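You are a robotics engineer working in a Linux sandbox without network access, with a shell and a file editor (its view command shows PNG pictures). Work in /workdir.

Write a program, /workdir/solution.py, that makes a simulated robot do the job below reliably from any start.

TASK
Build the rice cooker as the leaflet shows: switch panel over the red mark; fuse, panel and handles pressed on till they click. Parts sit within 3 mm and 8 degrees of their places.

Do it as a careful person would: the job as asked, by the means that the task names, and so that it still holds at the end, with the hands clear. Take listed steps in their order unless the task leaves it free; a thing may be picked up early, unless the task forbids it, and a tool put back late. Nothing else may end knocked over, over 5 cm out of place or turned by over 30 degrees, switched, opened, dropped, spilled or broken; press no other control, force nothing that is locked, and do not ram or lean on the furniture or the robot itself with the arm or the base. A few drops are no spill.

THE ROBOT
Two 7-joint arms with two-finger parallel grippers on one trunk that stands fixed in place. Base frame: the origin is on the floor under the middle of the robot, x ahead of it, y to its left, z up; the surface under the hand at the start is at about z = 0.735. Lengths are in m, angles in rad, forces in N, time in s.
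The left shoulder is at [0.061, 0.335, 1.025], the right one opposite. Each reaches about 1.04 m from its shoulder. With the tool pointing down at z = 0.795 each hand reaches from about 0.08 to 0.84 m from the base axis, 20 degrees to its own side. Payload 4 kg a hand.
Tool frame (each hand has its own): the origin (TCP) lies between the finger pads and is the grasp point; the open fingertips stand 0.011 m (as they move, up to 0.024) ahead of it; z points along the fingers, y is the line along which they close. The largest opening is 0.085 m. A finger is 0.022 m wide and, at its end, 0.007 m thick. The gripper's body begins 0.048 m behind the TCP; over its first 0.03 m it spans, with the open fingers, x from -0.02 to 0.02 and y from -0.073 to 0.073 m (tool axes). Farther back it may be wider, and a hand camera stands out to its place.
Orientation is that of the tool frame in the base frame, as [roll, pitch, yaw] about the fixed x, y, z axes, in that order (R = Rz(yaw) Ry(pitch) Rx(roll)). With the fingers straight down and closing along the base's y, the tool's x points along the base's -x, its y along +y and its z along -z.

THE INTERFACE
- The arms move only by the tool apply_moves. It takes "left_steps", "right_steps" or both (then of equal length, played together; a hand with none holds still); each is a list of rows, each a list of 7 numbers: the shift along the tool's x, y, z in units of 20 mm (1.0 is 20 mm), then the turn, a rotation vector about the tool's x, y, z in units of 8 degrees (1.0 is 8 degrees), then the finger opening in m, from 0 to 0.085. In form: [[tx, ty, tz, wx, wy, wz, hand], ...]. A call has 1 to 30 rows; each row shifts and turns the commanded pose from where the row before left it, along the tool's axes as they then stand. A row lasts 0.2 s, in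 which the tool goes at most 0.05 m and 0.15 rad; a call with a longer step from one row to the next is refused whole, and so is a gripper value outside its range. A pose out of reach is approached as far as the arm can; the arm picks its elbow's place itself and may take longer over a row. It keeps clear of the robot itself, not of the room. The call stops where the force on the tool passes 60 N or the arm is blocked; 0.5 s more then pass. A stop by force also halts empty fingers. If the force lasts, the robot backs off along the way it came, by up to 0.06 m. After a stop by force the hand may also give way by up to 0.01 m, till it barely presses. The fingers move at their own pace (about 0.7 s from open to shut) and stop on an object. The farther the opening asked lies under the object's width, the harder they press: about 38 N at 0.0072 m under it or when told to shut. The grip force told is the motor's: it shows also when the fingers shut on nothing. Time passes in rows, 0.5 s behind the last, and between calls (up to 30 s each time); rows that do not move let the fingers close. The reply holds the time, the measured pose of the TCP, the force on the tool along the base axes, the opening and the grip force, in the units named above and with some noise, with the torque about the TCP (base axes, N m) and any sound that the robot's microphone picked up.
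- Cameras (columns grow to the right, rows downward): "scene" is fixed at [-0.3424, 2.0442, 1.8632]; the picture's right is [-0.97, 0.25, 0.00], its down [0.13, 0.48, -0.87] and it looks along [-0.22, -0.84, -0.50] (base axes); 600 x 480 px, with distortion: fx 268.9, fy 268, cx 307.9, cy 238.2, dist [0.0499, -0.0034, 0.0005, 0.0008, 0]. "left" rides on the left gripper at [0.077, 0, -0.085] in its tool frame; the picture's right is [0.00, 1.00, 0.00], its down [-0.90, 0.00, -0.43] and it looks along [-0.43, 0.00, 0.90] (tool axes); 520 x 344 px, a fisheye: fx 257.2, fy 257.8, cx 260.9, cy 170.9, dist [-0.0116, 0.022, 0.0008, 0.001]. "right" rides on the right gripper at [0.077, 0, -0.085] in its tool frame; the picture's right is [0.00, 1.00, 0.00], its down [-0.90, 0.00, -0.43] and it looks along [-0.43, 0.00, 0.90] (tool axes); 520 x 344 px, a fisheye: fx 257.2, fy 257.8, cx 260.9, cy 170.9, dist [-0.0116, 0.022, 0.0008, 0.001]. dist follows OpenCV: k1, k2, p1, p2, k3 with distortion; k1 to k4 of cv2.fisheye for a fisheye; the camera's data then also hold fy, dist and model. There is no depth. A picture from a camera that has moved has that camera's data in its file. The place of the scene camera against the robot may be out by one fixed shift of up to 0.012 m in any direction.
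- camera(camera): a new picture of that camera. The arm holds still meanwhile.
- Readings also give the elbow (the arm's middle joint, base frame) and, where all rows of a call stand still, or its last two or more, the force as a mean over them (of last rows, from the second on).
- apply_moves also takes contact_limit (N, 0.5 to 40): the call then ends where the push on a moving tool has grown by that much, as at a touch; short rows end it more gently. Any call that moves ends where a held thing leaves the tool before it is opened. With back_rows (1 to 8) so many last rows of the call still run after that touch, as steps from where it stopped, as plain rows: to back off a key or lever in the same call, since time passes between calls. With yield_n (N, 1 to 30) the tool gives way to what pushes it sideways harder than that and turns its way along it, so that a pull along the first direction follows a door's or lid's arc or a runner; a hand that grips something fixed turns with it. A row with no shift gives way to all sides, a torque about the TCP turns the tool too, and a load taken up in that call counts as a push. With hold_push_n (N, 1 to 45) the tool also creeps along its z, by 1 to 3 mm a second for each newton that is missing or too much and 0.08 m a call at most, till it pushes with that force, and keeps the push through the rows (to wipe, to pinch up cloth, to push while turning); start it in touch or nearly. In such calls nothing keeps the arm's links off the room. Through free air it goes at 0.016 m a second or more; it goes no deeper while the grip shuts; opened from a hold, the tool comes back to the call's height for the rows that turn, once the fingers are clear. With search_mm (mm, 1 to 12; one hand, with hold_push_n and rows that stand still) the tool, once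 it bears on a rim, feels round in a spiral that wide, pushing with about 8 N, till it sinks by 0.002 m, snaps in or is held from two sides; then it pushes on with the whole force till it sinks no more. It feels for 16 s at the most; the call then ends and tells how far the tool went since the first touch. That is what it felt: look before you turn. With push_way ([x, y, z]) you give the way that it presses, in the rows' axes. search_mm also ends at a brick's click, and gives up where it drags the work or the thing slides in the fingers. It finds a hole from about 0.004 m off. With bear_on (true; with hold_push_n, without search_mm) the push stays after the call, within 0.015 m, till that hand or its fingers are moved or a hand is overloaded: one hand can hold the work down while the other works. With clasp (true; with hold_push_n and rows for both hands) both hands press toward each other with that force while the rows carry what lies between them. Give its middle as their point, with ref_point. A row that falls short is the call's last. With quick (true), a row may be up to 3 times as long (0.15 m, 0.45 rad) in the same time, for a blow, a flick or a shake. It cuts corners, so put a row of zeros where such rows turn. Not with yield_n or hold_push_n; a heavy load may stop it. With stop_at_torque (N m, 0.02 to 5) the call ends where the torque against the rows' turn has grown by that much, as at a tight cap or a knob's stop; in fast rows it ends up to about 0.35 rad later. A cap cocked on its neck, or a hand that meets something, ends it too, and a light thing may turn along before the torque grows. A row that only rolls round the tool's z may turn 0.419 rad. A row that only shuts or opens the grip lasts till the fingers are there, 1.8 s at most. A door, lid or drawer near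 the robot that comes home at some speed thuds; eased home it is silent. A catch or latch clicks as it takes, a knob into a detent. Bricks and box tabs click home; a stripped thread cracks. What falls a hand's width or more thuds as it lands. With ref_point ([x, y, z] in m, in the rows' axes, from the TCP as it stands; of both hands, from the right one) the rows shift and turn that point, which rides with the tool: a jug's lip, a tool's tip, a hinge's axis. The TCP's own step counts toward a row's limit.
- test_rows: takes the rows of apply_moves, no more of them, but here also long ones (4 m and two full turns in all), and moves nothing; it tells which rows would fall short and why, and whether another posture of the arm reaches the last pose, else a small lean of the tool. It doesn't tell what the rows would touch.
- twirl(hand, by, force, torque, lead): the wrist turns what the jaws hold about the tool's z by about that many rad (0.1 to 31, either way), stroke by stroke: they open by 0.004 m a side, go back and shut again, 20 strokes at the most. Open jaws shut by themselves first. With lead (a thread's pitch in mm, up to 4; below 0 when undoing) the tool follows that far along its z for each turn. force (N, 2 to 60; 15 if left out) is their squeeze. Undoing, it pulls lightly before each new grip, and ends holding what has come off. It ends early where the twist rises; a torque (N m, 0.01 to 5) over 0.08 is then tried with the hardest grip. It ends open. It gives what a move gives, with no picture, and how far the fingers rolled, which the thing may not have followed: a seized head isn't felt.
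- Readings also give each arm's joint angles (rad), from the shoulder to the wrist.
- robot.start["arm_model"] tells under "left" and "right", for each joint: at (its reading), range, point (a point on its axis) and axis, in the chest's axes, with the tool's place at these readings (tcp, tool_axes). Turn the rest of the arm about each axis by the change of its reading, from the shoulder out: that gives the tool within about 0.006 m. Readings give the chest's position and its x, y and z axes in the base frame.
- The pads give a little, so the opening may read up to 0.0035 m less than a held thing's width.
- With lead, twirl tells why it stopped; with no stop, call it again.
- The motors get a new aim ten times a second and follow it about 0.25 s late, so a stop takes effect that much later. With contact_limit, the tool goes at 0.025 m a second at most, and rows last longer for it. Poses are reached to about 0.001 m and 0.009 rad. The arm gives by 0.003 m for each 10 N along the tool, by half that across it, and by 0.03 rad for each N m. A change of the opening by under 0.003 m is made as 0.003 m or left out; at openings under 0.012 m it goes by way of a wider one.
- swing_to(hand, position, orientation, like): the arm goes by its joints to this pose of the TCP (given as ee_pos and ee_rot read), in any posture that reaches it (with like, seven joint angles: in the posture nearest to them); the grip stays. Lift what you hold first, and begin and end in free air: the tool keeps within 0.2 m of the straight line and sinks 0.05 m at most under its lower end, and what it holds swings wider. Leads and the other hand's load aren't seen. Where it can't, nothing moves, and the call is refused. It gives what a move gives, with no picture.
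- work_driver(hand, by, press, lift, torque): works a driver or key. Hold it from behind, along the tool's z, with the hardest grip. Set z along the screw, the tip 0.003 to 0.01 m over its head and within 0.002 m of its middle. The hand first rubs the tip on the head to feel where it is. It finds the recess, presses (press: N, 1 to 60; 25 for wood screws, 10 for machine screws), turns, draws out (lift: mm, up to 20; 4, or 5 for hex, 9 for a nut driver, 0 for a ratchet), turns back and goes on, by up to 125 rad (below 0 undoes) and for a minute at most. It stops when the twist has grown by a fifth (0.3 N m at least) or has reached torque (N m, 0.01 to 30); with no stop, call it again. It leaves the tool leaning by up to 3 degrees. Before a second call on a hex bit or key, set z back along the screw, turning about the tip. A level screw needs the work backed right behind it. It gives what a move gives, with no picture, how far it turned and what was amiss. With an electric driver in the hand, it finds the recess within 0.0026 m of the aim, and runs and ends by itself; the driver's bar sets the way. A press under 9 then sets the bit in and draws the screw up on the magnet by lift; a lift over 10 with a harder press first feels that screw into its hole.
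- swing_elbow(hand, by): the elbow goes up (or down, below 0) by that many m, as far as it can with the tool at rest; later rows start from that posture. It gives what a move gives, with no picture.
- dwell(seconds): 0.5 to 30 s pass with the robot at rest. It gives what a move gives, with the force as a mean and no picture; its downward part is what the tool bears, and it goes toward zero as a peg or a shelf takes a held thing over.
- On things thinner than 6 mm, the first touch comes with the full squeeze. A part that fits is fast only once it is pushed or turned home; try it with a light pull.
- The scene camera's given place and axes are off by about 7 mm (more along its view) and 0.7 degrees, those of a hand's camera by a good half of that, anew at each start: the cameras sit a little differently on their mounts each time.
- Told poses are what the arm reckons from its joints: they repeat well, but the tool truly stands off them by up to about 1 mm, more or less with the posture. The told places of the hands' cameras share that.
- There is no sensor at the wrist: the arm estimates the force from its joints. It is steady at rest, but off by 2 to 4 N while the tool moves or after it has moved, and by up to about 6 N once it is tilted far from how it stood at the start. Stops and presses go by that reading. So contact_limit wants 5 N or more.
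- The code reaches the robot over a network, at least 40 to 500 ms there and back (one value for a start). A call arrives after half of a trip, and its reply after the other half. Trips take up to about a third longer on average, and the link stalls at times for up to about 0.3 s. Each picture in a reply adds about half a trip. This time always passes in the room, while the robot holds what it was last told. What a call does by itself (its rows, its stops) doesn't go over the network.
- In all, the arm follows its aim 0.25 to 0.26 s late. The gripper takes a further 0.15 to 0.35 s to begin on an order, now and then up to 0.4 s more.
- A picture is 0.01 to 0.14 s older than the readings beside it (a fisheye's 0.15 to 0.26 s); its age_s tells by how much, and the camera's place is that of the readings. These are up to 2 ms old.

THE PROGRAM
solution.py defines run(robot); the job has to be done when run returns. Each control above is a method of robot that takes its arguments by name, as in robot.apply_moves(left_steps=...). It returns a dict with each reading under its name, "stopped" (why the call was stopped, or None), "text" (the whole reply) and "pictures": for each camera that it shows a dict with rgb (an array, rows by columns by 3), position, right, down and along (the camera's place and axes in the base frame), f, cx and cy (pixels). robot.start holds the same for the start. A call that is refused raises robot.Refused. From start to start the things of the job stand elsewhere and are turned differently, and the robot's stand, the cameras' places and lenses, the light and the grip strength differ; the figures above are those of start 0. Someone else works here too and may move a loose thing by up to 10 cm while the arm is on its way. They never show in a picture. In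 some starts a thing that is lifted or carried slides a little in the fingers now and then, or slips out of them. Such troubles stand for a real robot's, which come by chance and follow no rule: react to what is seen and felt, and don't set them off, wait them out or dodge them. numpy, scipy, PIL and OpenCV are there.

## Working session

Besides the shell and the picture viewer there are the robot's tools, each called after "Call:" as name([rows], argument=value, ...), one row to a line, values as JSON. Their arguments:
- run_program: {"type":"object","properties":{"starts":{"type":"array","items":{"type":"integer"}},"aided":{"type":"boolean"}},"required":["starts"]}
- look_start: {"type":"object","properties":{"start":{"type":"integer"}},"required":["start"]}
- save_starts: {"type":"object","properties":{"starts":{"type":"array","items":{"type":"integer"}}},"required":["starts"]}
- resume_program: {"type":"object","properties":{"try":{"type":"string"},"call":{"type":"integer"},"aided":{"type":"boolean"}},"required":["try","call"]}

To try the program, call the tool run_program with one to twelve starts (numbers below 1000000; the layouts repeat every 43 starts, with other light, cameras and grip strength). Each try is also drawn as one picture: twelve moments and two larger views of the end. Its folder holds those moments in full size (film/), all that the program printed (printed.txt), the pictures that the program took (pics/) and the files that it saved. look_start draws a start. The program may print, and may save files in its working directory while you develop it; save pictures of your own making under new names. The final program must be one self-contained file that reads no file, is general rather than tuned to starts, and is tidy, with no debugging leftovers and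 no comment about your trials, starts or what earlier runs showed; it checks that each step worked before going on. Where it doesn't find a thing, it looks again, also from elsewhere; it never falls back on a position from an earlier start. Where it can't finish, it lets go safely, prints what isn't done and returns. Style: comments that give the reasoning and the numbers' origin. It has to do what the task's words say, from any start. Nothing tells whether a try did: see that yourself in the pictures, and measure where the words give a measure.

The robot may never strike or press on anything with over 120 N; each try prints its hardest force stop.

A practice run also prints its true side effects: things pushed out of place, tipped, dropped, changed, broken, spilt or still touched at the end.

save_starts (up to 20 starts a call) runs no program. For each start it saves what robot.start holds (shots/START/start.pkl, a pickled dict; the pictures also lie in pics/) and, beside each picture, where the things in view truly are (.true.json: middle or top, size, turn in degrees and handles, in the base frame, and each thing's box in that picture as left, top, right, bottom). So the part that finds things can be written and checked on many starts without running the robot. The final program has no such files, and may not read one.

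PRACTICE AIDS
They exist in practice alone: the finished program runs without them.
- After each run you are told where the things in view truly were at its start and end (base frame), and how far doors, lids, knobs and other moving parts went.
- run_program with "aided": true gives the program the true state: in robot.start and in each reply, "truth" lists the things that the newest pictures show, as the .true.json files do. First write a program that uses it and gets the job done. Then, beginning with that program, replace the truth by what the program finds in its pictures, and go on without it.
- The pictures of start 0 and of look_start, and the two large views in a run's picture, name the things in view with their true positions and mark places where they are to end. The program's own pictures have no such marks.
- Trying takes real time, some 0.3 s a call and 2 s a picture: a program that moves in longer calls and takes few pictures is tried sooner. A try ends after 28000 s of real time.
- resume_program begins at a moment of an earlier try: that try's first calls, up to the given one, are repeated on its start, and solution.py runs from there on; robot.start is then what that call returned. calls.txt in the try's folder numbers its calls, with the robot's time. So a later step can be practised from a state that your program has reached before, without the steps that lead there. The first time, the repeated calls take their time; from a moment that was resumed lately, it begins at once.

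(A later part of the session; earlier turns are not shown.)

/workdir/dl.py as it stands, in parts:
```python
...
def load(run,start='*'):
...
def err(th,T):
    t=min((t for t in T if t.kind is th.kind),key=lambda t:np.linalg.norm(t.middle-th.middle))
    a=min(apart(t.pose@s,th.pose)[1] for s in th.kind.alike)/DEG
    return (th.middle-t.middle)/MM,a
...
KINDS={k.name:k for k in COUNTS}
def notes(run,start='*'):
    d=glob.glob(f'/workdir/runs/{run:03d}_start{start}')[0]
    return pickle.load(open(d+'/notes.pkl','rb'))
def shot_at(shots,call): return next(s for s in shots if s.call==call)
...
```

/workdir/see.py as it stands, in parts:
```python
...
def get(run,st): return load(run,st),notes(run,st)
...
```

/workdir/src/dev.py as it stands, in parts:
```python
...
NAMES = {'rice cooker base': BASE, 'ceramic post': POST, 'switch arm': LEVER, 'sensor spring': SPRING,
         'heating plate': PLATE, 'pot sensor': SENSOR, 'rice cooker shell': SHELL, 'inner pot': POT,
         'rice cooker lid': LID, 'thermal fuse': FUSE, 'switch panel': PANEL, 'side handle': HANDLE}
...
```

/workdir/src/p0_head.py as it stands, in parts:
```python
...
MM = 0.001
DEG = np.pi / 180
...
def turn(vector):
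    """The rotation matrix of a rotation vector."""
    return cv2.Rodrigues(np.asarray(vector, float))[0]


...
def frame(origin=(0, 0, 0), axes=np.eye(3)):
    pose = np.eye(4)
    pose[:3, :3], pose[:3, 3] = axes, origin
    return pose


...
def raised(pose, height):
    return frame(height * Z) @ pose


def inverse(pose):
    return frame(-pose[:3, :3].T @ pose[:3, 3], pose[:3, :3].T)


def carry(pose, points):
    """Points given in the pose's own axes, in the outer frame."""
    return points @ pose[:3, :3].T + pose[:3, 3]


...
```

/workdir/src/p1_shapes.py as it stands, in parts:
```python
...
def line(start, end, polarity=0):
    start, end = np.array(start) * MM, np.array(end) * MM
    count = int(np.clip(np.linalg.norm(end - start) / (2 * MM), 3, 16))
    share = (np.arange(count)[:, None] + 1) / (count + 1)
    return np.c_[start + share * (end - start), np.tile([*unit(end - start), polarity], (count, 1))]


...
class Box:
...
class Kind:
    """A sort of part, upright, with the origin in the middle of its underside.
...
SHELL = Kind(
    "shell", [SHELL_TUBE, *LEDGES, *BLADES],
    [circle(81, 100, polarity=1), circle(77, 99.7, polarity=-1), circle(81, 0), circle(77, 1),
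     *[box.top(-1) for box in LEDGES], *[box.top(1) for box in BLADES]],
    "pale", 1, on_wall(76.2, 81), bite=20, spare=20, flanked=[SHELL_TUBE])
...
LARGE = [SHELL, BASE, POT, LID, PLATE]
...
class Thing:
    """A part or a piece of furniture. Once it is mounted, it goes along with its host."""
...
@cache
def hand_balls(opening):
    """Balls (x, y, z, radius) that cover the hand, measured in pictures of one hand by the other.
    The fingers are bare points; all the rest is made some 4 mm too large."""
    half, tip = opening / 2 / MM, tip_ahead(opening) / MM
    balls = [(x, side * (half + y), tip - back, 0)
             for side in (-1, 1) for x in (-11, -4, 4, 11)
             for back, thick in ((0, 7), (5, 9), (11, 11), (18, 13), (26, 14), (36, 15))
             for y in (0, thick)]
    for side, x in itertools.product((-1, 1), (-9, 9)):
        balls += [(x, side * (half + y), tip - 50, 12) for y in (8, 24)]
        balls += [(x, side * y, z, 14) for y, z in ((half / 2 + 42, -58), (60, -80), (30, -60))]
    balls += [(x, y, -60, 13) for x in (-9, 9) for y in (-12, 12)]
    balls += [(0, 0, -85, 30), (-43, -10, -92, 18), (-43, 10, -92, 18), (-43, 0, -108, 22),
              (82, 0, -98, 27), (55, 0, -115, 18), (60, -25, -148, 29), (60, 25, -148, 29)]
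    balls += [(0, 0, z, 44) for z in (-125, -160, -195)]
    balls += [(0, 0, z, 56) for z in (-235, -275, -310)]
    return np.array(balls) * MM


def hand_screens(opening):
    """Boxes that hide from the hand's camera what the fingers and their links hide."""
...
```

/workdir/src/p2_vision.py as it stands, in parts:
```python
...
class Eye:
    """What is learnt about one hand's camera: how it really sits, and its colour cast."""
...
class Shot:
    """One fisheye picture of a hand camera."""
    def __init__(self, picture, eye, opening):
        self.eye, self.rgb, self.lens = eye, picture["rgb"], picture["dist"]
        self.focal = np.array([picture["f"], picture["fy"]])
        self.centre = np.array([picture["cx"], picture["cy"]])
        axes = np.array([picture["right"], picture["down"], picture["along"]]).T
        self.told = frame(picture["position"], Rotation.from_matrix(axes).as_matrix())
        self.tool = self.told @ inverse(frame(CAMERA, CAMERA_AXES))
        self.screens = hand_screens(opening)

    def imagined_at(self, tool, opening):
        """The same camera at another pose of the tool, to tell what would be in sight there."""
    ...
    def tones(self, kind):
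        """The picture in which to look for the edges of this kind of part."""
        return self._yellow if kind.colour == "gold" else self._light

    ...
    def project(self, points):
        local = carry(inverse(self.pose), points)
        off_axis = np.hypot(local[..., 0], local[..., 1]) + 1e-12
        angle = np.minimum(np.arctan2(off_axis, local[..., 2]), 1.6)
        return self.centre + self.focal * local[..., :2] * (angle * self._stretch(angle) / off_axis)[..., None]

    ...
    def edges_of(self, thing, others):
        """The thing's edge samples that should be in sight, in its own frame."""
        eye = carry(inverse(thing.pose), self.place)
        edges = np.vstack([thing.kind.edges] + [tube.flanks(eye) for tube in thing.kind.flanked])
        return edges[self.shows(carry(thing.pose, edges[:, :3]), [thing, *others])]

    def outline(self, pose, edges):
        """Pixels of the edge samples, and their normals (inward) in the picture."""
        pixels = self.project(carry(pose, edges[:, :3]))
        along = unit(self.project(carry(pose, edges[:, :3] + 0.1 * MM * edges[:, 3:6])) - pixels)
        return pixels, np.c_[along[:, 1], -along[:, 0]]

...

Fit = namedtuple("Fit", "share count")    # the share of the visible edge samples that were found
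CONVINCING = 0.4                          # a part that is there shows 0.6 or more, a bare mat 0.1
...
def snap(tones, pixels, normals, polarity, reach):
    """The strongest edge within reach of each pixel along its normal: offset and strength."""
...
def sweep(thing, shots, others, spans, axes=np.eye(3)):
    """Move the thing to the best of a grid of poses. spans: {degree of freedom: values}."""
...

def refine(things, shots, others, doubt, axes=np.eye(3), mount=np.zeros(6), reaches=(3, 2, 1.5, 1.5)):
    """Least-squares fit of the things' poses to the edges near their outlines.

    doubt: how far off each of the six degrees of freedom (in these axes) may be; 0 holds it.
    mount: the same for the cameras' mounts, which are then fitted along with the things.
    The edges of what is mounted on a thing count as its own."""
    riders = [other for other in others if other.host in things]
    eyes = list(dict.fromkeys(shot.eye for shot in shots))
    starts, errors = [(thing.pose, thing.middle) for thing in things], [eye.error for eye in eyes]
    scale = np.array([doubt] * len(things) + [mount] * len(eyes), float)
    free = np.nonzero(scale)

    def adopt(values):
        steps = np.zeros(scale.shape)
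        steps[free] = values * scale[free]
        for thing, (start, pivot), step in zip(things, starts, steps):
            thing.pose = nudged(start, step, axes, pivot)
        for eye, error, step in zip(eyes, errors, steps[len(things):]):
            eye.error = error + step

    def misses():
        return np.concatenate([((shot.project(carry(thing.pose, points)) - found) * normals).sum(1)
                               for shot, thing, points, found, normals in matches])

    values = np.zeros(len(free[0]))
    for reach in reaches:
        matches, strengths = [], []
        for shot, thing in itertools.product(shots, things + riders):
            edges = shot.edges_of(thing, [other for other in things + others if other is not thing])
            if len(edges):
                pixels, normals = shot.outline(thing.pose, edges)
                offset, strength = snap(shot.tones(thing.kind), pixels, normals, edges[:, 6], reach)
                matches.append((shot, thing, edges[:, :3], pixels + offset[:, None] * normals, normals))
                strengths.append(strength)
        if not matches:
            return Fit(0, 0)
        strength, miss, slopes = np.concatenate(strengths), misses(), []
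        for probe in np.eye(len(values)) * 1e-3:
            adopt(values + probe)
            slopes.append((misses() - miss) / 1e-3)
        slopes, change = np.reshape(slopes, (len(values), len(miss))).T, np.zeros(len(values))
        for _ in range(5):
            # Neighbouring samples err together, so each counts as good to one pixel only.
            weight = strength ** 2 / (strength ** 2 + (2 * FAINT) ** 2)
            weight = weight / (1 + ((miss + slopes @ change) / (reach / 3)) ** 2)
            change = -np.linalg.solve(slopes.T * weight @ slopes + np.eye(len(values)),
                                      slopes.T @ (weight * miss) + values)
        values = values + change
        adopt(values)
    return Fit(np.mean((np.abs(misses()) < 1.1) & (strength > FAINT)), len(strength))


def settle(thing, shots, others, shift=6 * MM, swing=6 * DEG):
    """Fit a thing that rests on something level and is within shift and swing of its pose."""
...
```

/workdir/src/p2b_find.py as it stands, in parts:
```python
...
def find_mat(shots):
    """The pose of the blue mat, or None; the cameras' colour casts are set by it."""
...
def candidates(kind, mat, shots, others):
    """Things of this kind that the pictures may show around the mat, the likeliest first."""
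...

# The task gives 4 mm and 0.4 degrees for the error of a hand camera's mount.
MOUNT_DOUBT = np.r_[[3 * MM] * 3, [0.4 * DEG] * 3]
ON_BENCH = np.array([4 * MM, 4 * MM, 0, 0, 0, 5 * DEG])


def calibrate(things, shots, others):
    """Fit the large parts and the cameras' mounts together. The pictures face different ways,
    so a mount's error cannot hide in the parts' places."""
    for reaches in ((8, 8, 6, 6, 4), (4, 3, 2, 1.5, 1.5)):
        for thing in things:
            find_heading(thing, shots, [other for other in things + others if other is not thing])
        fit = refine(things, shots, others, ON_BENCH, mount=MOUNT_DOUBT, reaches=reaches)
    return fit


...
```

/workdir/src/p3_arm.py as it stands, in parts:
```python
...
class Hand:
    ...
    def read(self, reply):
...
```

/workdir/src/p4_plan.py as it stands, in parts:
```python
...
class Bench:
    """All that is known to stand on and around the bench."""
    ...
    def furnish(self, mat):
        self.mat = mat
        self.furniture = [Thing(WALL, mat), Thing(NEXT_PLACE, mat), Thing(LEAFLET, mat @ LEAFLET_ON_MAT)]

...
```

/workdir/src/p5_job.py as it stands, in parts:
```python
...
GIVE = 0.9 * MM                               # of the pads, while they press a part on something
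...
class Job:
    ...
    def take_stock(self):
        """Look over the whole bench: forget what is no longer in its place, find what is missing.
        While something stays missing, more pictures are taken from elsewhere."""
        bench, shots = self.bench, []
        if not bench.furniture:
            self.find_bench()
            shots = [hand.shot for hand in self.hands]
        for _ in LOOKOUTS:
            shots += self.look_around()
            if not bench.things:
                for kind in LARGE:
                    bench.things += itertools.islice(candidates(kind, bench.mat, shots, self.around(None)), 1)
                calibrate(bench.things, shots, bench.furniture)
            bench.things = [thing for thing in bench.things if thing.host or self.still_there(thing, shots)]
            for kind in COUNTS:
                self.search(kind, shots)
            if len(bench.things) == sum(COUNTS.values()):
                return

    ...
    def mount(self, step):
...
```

View /workdir/v/a.png

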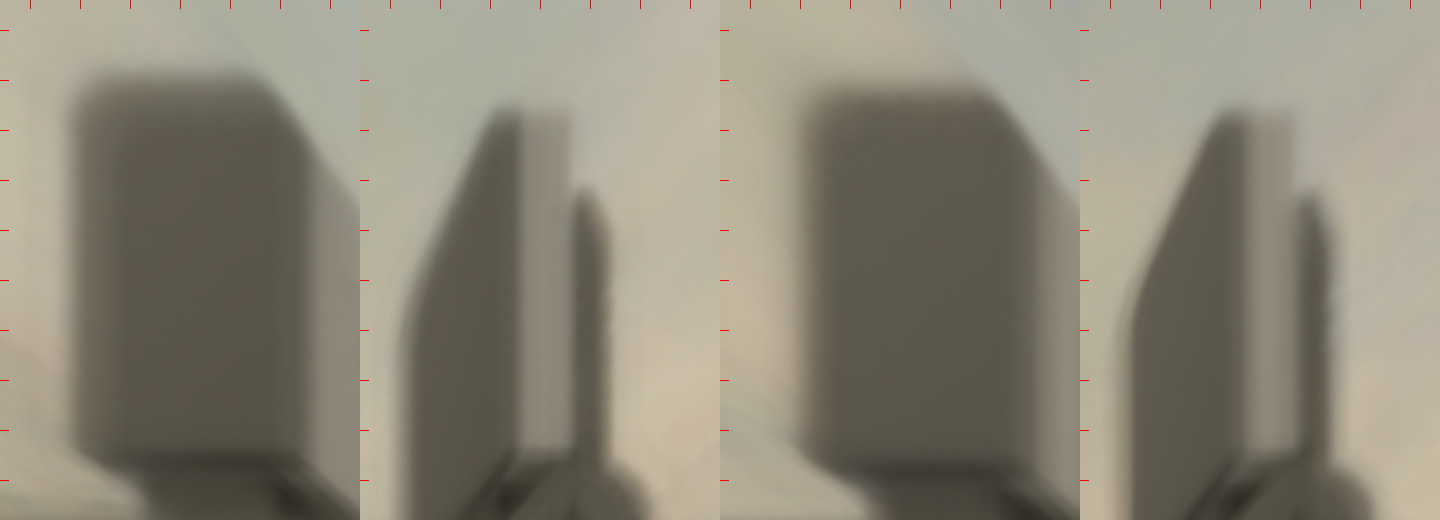

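```bash
cd /workdir && python - <<'EOF'
def sub(f,a,b,n=1):
    s=open(f).read(); assert s.count(a)>=1,(f,a); open(f,'w').write(s.replace(a,b) if n==0 else s.replace(a,b,n))
f='src/p1_shapes.py'
sub(f,'''@cache
def hand_balls''','''def pad_edges(side):
    """The edges of one open finger's pad that the hand's own camera sees."""
    return np.vstack([line((-10.1, 42.6 * side, -24), (-10.1, 42.6 * side, 6), side),
                      line((-8, 42.6 * side, 9.6), (8, 42.6 * side, 9.6), side),
                      line((11, 44 * side, -26), (11, 44 * side, 6), -side),
                      line((11, 49 * side, -26), (11, 49 * side, -3), side),
                      line((11, 44 * side, 7.4), (11, 49 * side, 7.4)),
                      line((11, 44 * side, -27.2), (11, 49 * side, -27.2))])


PADS = Kind("pads", [Box((-8, 8), (45 * side, 48 * side), (-24, 5)) for side in (-1, 1)],
            [pad_edges(side) for side in (-1, 1)], None, 1)


@cache
def hand_balls''')
f='src/p2_vision.py'
sub(f,'''        self.eye, self.rgb, self.lens = eye, picture["rgb"], picture["dist"]''','''        self.picture, self.eye, self.rgb, self.lens = picture, eye, picture["rgb"], picture["dist"]''')
sub(f,"self.screens = hand_screens(opening)\n\n    def imagined","self.screens = [] if opening is None else hand_screens(opening)\n\n    def imagined")
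sub(f,"axes=np.eye(3), mount=np.zeros(6), reaches=(3, 2, 1.5, 1.5)):","axes=np.eye(3), reaches=(3, 2, 1.5, 1.5), pads=()):")
sub(f,'''    mount: the same for the cameras' mounts, which are then fitted along with the things.
    The edges of what is mounted on a thing count as its own."""
    riders = [other for other in others if other.host in things]
    eyes = list(dict.fromkeys(shot.eye for shot in shots))
''','''    pads: pictures of the open fingers; the mounts of these cameras are then fitted as well.
    The edges of what is mounted on a thing count as its own."""
    riders = [other for other in others if other.host in things]
    pairs = [(shot, thing, [other for other in things + others if other is not thing])
             for shot in shots for thing in things + riders]
    pairs += [(shot, Thing(PADS, shot.tool), []) for shot in pads]
    eyes = [shot.eye for shot in pads]
''')
sub(f,"[mount] * len(eyes)","[MOUNT_DOUBT] * len(eyes)")
sub(f,'''        for shot, thing in itertools.product(shots, things + riders):
            edges = shot.edges_of(thing, [other for other in things + others if other is not thing])
''','''        for shot, thing, screens in pairs:
            edges = shot.edges_of(thing, screens)
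''')
sub(f,'''Fit = namedtuple''','''# The task gives about 4 mm, more along the view, and 0.4 degrees for a hand camera's mount.
MOUNT_DOUBT = np.r_[3 * MM, 3 * MM, 5 * MM, [0.4 * DEG] * 3]

Fit = namedtuple''')
f='src/p2b_find.py'
sub(f,'''# The task gives 4 mm and 0.4 degrees for the error of a hand camera's mount.
MOUNT_DOUBT = np.r_[[3 * MM] * 3, [0.4 * DEG] * 3]
ON_BENCH''','''ON_BENCH''')
sub(f,'''def calibrate(things, shots, others):
    """Fit the large parts and the cameras' mounts together. The pictures face different ways,
    so a mount's error cannot hide in the parts' places."""
    for reaches in ((8, 8, 6, 6, 4), (4, 3, 2, 1.5, 1.5)):
''','''def find_pads(eye, shots):
    """The open fingers are all that stays in place from one picture to the next. Where they
    show tells roughly how the camera is shifted. Returns the picture of them alone."""
    own = [shot for shot in shots if shot.eye is eye]
    shot = Shot({**own[0].picture, "rgb": np.mean([shot.rgb for shot in own], axis=0)}, eye, None)
    pads, axes = Thing(PADS, shot.tool), shot.told[:3, :3]
    across, along = np.arange(-12, 12.1, 0.75) * MM, np.arange(-16, 17, 2) * MM
    sweep(pads, [shot], [], {0: across, 1: across, 2: along}, axes)
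    eye.error = eye.error + np.r_[(shot.tool - pads.pose)[:3, 3] @ axes, 0, 0, 0]
    return shot


def calibrate(things, shots, others, pads):
    """Fit the large parts and the cameras' mounts together. The pictures face different ways,
    so a mount's error cannot hide in the parts' places; the pads tell its shift from its turn."""
    for reaches in ((5, 4, 3), (3, 2, 1.5, 1.5)):
''')
sub(f,"ON_BENCH, mount=MOUNT_DOUBT, reaches=reaches)","ON_BENCH, reaches=reaches, pads=pads)")
f='src/p5_job.py'
sub(f,'''            if not bench.things:
''','''            if not bench.things:
                pads = [find_pads(hand.eye, shots) for hand in self.hands]
''')
sub(f,"calibrate(bench.things, shots, bench.furniture)","calibrate(bench.things, shots, bench.furniture, pads)")
EOF
cat > t18.py <<'EOF'
from see import *
import pickle,collections,sys
D=pickle.load(open('mounts.pkl','rb'))
def mk(v):
    s=Shot.__new__(Shot);s.rgb,s.told,s.tool,s.focal,s.centre,s.lens,err,_=v;s.eye=Eye();s.eye.error=err.copy();s.screens=[];return s
acc=collections.defaultdict(list)
for v in D.values():
    s=mk(v);i=0
    for side in(-1,1):
        e=pad_edges(side);px,nm=s.outline(s.tool,e)
        brk=np.r_[0,np.nonzero(np.linalg.norm(np.diff(e[:,:3],axis=0),axis=1)>2.6*MM)[0]+1,len(e)]
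        for j,(a,b) in enumerate(zip(brk,brk[1:])):
            r=[]
            for pol in(1,-1):
                off,stg=snap(s.tones(PADS),px[a:b],nm[a:b],np.full(b-a,pol),2.5);r+=[np.median(off),np.median(stg)]
            acc[side,j,b-a,e[a,6]].append(r)
for k,v in acc.items(): print(k,np.round(np.median(v,0),2),np.round(np.std(v,0)[[0,2]],2))
EOF
python t18.py
```

```text
(-1, 0, np.int64(15), np.float64(-1.0)) [ 0.96  0.01 -0.64  0.25] [1.77 1.13]
(-1, 1, np.int64(8), np.float64(-1.0)) [-0.02  0.01 -0.4   0.23] [1.86 1.15]
(-1, 2, np.int64(16), np.float64(1.0)) [ 0.12  0.14 -1.74  0.  ] [1.01 1.67]
(-1, 3, np.int64(11), np.float64(-1.0)) [-1.54  0.01  0.53  0.17] [1.72 1.24]
(-1, 4, np.int64(3), np.float64(0.0)) [-1.88  0.01  0.37  0.09] [1.61 1.26]
(-1, 5, np.int64(3), np.float64(0.0)) [-2.14  0.   -0.41  0.17] [1.34 1.35]
(1, 0, np.int64(15), np.float64(1.0)) [-0.17  0.23 -0.38  0.01] [1.41 1.74]
(1, 1, np.int64(8), np.float64(1.0)) [-0.28  0.23 -1.35  0.01] [1.15 1.64]
(1, 2, np.int64(16), np.float64(-1.0)) [ 0.5   0.02 -0.69  0.14] [1.54 1.49]
(1, 3, np.int64(11), np.float64(1.0)) [-0.6   0.18  0.36  0.01] [1.31 1.51]
(1, 4, np.int64(3), np.float64(0.0)) [-0.99  0.1  -1.45  0.01] [1.21 1.95]
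(1, 5, np.int64(3), np.float64(0.0)) [-0.08  0.16 -2.07  0.  ] [1.25 1.7 ]
```

```bash
cd /workdir && sed -i 's/line((11, 44 \* side, 7.4), (11, 49 \* side, 7.4)),/line((11, 44 * side, 7.4), (11, 49 * side, 7.4), side),/; s/line((11, 44 \* side, -27.2), (11, 49 \* side, -27.2))\])/line((11, 44 * side, -27.2), (11, 49 * side, -27.2), -side)])/' src/p1_shapes.py && python t18.py | grep ", [45], " ; cat > t19.py <<'EOF'
from see import *
import pickle,collections,sys
D=pickle.load(open('mounts.pkl','rb'));acc=collections.defaultdict(list);dm=[];te=collections.defaultdict(list);cal={}
for run,st in sorted({k[:2] for k in D}):
    L,shots=load(run,st);N=notes(run,st);S=shots[:10]
    eyes={s.side:s.eye for s in S};bench=Bench([]);bench.furnish(find_mat(S[:2]))
    pads=[find_pads(e,S) for e in eyes.values()];things=[]
    for k in LARGE: things+=itertools.islice(candidates(k,bench.mat,S,things+bench.furniture),1)
    fit=calibrate(things,S,bench.furniture,pads)
    for (side_,e),s in zip(eyes.items(),pads):
        d=(e.error-D[run,st,side_][6])/np.r_[[MM]*3,[DEG]*3];dm.append(d);cal[run,st,side_]=e.error
        if np.abs(d[:3]).max()>2: print(run,st,side_,np.round(d,1),fit)
        for side in(-1,1):
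            ed=pad_edges(side);px,nm=s.outline(s.tool,ed)
            brk=np.r_[0,np.nonzero(np.linalg.norm(np.diff(ed[:,:3],axis=0),axis=1)>2.6*MM)[0]+1,len(ed)]
            for j,(a,b) in enumerate(zip(brk,brk[1:])):
                off,stg=snap(s.tones(PADS),px[a:b],nm[a:b],ed[a:b,6],2.5)
                ax=[X,Z,Y*side,Y*side,Z,Z][j];jac=((s.project(carry(s.tool,ed[a:b,:3]+ax*MM))-px[a:b])*nm[a:b]).sum(1)
                acc[j,side].append(np.median(off/jac))
    for n in N:
        if n[1]!='loose' or n[8][0]<.6: continue
        s=shot_at(shots,n[0]);k=KINDS[n[2]];others=[Thing(KINDS[a],p) for a,p in n[6]];keep=s.eye.error
        c=lambda p:carry(p,(k.low+k.high)/2)
        t=min([t for t in s.truth if NAMES.get(t['name']) is k],key=lambda t:np.linalg.norm(t['centre']-c(n[3])))
        th=Thing(k,n[3]);settle(th,[s],others,3*MM,2*DEG)
        if k is not SHELL:
            te['old'].append((t['centre']-c(n[3]))@s.tool[:3,:2]/MM);te['new'].append((t['centre']-c(th.pose))@s.tool[:3,:2]/MM)
print('mount diff',np.mean(dm,0).round(2),np.std(dm,0).round(2))
for k,v in sorted(acc.items()): print(k,np.round(np.median(v),2),np.round(np.std(v),2),end='; ')
for k,v in te.items(): print('\n',k,len(v),np.mean(v,0).round(2),np.std(v,0).round(2))
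pickle.dump(cal,open('cal2.pkl','wb'))
EOF
time python t19.py
```

```text
(-1, 4, np.int64(3), np.float64(-1.0)) [-1.88  0.01  0.37  0.09] [1.61 1.26]
(-1, 5, np.int64(3), np.float64(1.0)) [-2.14  0.   -0.41  0.17] [1.34 1.35]
(1, 4, np.int64(3), np.float64(1.0)) [-0.99  0.1  -1.45  0.01] [1.21 1.95]
(1, 5, np.int64(3), np.float64(-1.0)) [-0.08  0.16 -2.07  0.  ] [1.25 1.7 ]
17 5 left [-2.2  0.5 -0.8  0.1  0.1 -0.2] Fit(share=np.float64(0.8465074703103052), count=7831)
18 1 left [ 2.3  3.4  0.2  0.5 -0.5  0. ] Fit(share=np.float64(0.9166769687229571), count=8089)
18 8 left [-0.8  2.1 -0.6  0.2  0.  -0.2] Fit(share=np.float64(0.8710699797160243), count=7888)
18 9 left [-2.   0.6 -1.7  0.   0.1  0.3] Fit(share=np.float64(0.8584725232691572), count=7843)
18 11 left [ 2.6  0.2 -0.3  0.2 -0.3  0.1] Fit(share=np.float64(0.9088046647230321), count=8575)
mount diff [-0.02  0.66 -0.46  0.08 -0.01 -0.01] [1.14 0.94 0.69 0.15 0.16 0.16]
(0, -1) -0.78 0.33; (0, 1) -0.31 0.62; (1, -1) -0.31 0.88; (1, 1) -0.77 0.92; (2, -1) -0.02 0.16; (2, 1) 0.08 0.35; (3, -1) 0.16 0.18; (3, 1) 0.38 0.32; (4, -1) -0.65 1.38; (4, 1) -1.32 1.07; (5, -1) 0.5 0.67; (5, 1) 0.15 0.78; 
 old 293 [ 0.6  -0.39] [0.84 0.79]

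 new 293 [ 0.48 -0.14] [0.76 0.84]
real	1m47.455s
user	1m54.829s
sys	0m2.377s
```

```bash
cd /workdir && sed -i 's/(11, 49 \* side, -27.2), -side)/(11, 49 * side, -27.2), side)/' src/p1_shapes.py && python - <<'EOF'
def sub(f,a,b,n=1):
    s=open(f).read(); assert s.count(a)>=1,(f,a); open(f,'w').write(s.replace(a,b) if n==0 else s.replace(a,b,n))
f='src/p2_vision.py'
sub(f,"matches, strengths = [], []","matches, strengths, worths = [], [], []")
sub(f,'''                strengths.append(strength)
''','''                strengths.append(strength)
                # The pads alone are free of the arm's error of up to 1 mm, which a whole picture shares.
                worths.append(np.full(len(edges), 100 if thing.kind is PADS else 1))
''')
sub(f,"weight = strength ** 2 / (","weight = np.concatenate(worths) * strength ** 2 / (")
sub('src/p1_shapes.py',"line((-10.1, 42.6 * side, -24), (-10.1, 42.6 * side, 6), side)","line((-10.6, 42.6 * side, -24), (-10.6, 42.6 * side, 6), side)")
sub('src/p1_shapes.py',"line((-8, 42.6 * side, 9.6), (8, 42.6 * side, 9.6), side)","line((-8, 42.6 * side, 9.2), (8, 42.6 * side, 9.2), side)")
sub('src/p1_shapes.py',"line((11, 49 * side, -26), (11, 49 * side, -3), side)","line((11, 49.2 * side, -26), (11, 49.2 * side, -3), side)")
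sub('src/p1_shapes.py',"line((11, 44 * side, 7.4), (11, 49 * side, 7.4), side)","line((11, 44 * side, 7), (11, 49 * side, 7), side)")
EOF
time python t19.py
```

```text
17 3 right [ 0.2 -2.2  0.9 -0.5  0.1 -0. ] Fit(share=np.float64(0.8035476126967191), count=7498)
17 5 left [-2.3  0.6 -0.3  0.1  0.1 -0. ] Fit(share=np.float64(0.8408366279811249), count=7841)
18 1 left [ 1.3  3.7  2.3  0.6 -0.3  0. ] Fit(share=np.float64(0.8898732619662852), count=8127)
18 9 left [-2.1 -0.9  0.5 -0.1  0.1  0.3] Fit(share=np.float64(0.8178607467204844), count=7928)
18 11 left [ 2.3  0.1  0.2  0.2 -0.2 -0.1] Fit(share=np.float64(0.8728243211882107), count=8618)
mount diff [-0.28  0.25  0.48  0.03  0.04 -0.03] [1.05 1.04 0.64 0.19 0.14 0.12]
(0, -1) -0.04 0.1; (0, 1) -0.1 0.12; (1, -1) 0.69 0.12; (1, 1) 0.73 0.17; (2, -1) 0.01 0.06; (2, 1) 0.01 0.07; (3, -1) 0.07 0.04; (3, 1) 0.08 0.04; (4, -1) -0.54 0.24; (4, 1) -0.43 0.27; (5, -1) -0.14 0.08; (5, 1) -0.17 0.11; 
 old 293 [ 0.6  -0.39] [0.84 0.79]

 new 293 [ 0.22 -0.02] [0.74 0.85]
real	1m57.577s
user	2m0.092s
sys	0m2.792s
```

```bash
cd /workdir && sed -i 's/line((-8, 42.6 \* side, 9.2), (8, 42.6 \* side, 9.2), side)/line((-8, 42.6 * side, 9.9), (8, 42.6 * side, 9.9), side)/; s/line((11, 44 \* side, 7), (11, 49 \* side, 7), side)/line((11, 44 * side, 6.5), (11, 49 * side, 6.5), side)/' src/p1_shapes.py && python t19.py | tail -5 && cat > t20.py <<'EOF'
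# in-hand offsets of loads as the old and the new calibration see them
from see import *
import pickle,collections
cal=pickle.load(open('cal2.pkl','rb'));res=collections.defaultdict(list)
for run,st in sorted({k[:2] for k in cal}):
    L,shots=load(run,st);N=notes(run,st)
    for a,b in zip(N,N[1:]):
        if not(a[1]=='loose' and b[1] in('load','slid') and a[2]==b[2]): continue
        k=KINDS[a[2]];s0,s1=shot_at(shots,a[0]),shot_at(shots,b[0]);others=[Thing(KINDS[x],p) for x,p in a[6]];s0.eye.gain=a[7]
        g=next(j for j in range(a[0],len(L)) if L[j][0]=='apply_moves' and L[j][2][s0.side+'_grip_force']>10);r=L[g][2]
        tool=frame(r[s0.side+'_ee_pos'],Rotation.from_euler('xyz',r[s0.side+'_ee_rot']).as_matrix())
        for name,err in(('old',a[5]),('new',cal[run,st,s0.side])):
            s0.eye.error=err;th=Thing(k,a[3]);settle(th,[s0],others,3*MM,2*DEG)
            hold=inverse(tool)@raised(th.pose,GIVE);hold[1,3]=(inverse(tool)@raised(a[3],GIVE))[1,3]
            th.pose=p=s1.tool@hold;ax=s1.tool[:3,:3]
            sweep(th,[s1],others,{0:np.arange(-2,2.1,.5)*MM,1:np.arange(-3,3.1,.5)*MM},ax)
            fit=refine([th],[s1],others,np.r_[2*MM,2*MM,0,0,0,0],ax,reaches=(2,1.5,1.5))
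            res[k.name,name].append([*((th.pose-p)[:3,3]@ax/MM)[:2],fit.share])
for k in KINDS:
    if res[k,'old']: print(k,len(res[k,'old']),*[f"| {n} mean {np.median(res[k,n],0).round(2)} sd {np.std(res[k,n],0)[:2].round(2)}" for n in('old','new')])
EOF
python t20.py
```

```text
mount diff [-0.26  0.23  0.57  0.02  0.04 -0.02] [1.01 1.04 0.66 0.18 0.13 0.09]
(0, -1) -0.06 0.1; (0, 1) -0.12 0.11; (1, -1) 0.08 0.07; (1, 1) 0.12 0.08; (2, -1) -0.01 0.06; (2, 1) 0.01 0.07; (3, -1) 0.05 0.04; (3, 1) 0.07 0.04; (4, -1) 0.04 0.18; (4, 1) 0.1 0.18; (5, -1) -0.07 0.07; (5, 1) -0.12 0.06; 
 old 293 [ 0.6  -0.39] [0.84 0.79]

 new 293 [ 0.21 -0.04] [0.75 0.85]
shell 13 | old mean [-0.18  0.12  0.75] sd [0.52 0.79] | new mean [-0.24 -0.52  0.62] sd [0.45 1.06]
inner pot 12 | old mean [0.01 1.77 0.59] sd [0.99 1.69] | new mean [0.04 1.52 0.49] sd [0.92 1.75]
lid 8 | old mean [0.08 0.25 0.8 ] sd [0.58 0.6 ] | new mean [ 0.09 -0.    0.68] sd [0.62 0.56]
heating plate 13 | old mean [-0.77  0.43  0.81] sd [0.56 0.46] | new mean [-0.65 -0.4   0.74] sd [0.5  0.81]
switch panel 23 | old mean [-0.08  0.57  0.83] sd [0.62 0.35] | new mean [0.13 0.07 0.79] sd [0.69 0.41]
thermal fuse 34 | old mean [-0.39  0.64  0.78] sd [0.57 0.87] | new mean [-0.04 -0.01  0.76] sd [0.74 0.7 ]
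switch arm 15 | old mean [0.33 0.59 0.74] sd [0.72 0.63] | new mean [0.1  0.29 0.74] sd [1.01 0.28]
side handle 28 | old mean [0.04 0.53 0.81] sd [0.62 0.61] | new mean [0.41 0.03 0.75] sd [0.68 0.82]
pot sensor 13 | old mean [-0.41  0.39  0.83] sd [0.38 0.48] | new mean [ 0.   -0.11  0.82] sd [0.41 0.43]
sensor spring 13 | old mean [-0.2  0.7  0.7] sd [0.48 0.62] | new mean [ 0.13 -0.11  0.63] sd [0.5  0.46]
ceramic post 39 | old mean [-0.36  0.2   0.78] sd [0.8  1.23] | new mean [ 0.06 -0.12  0.76] sd [0.94 1.47]
```

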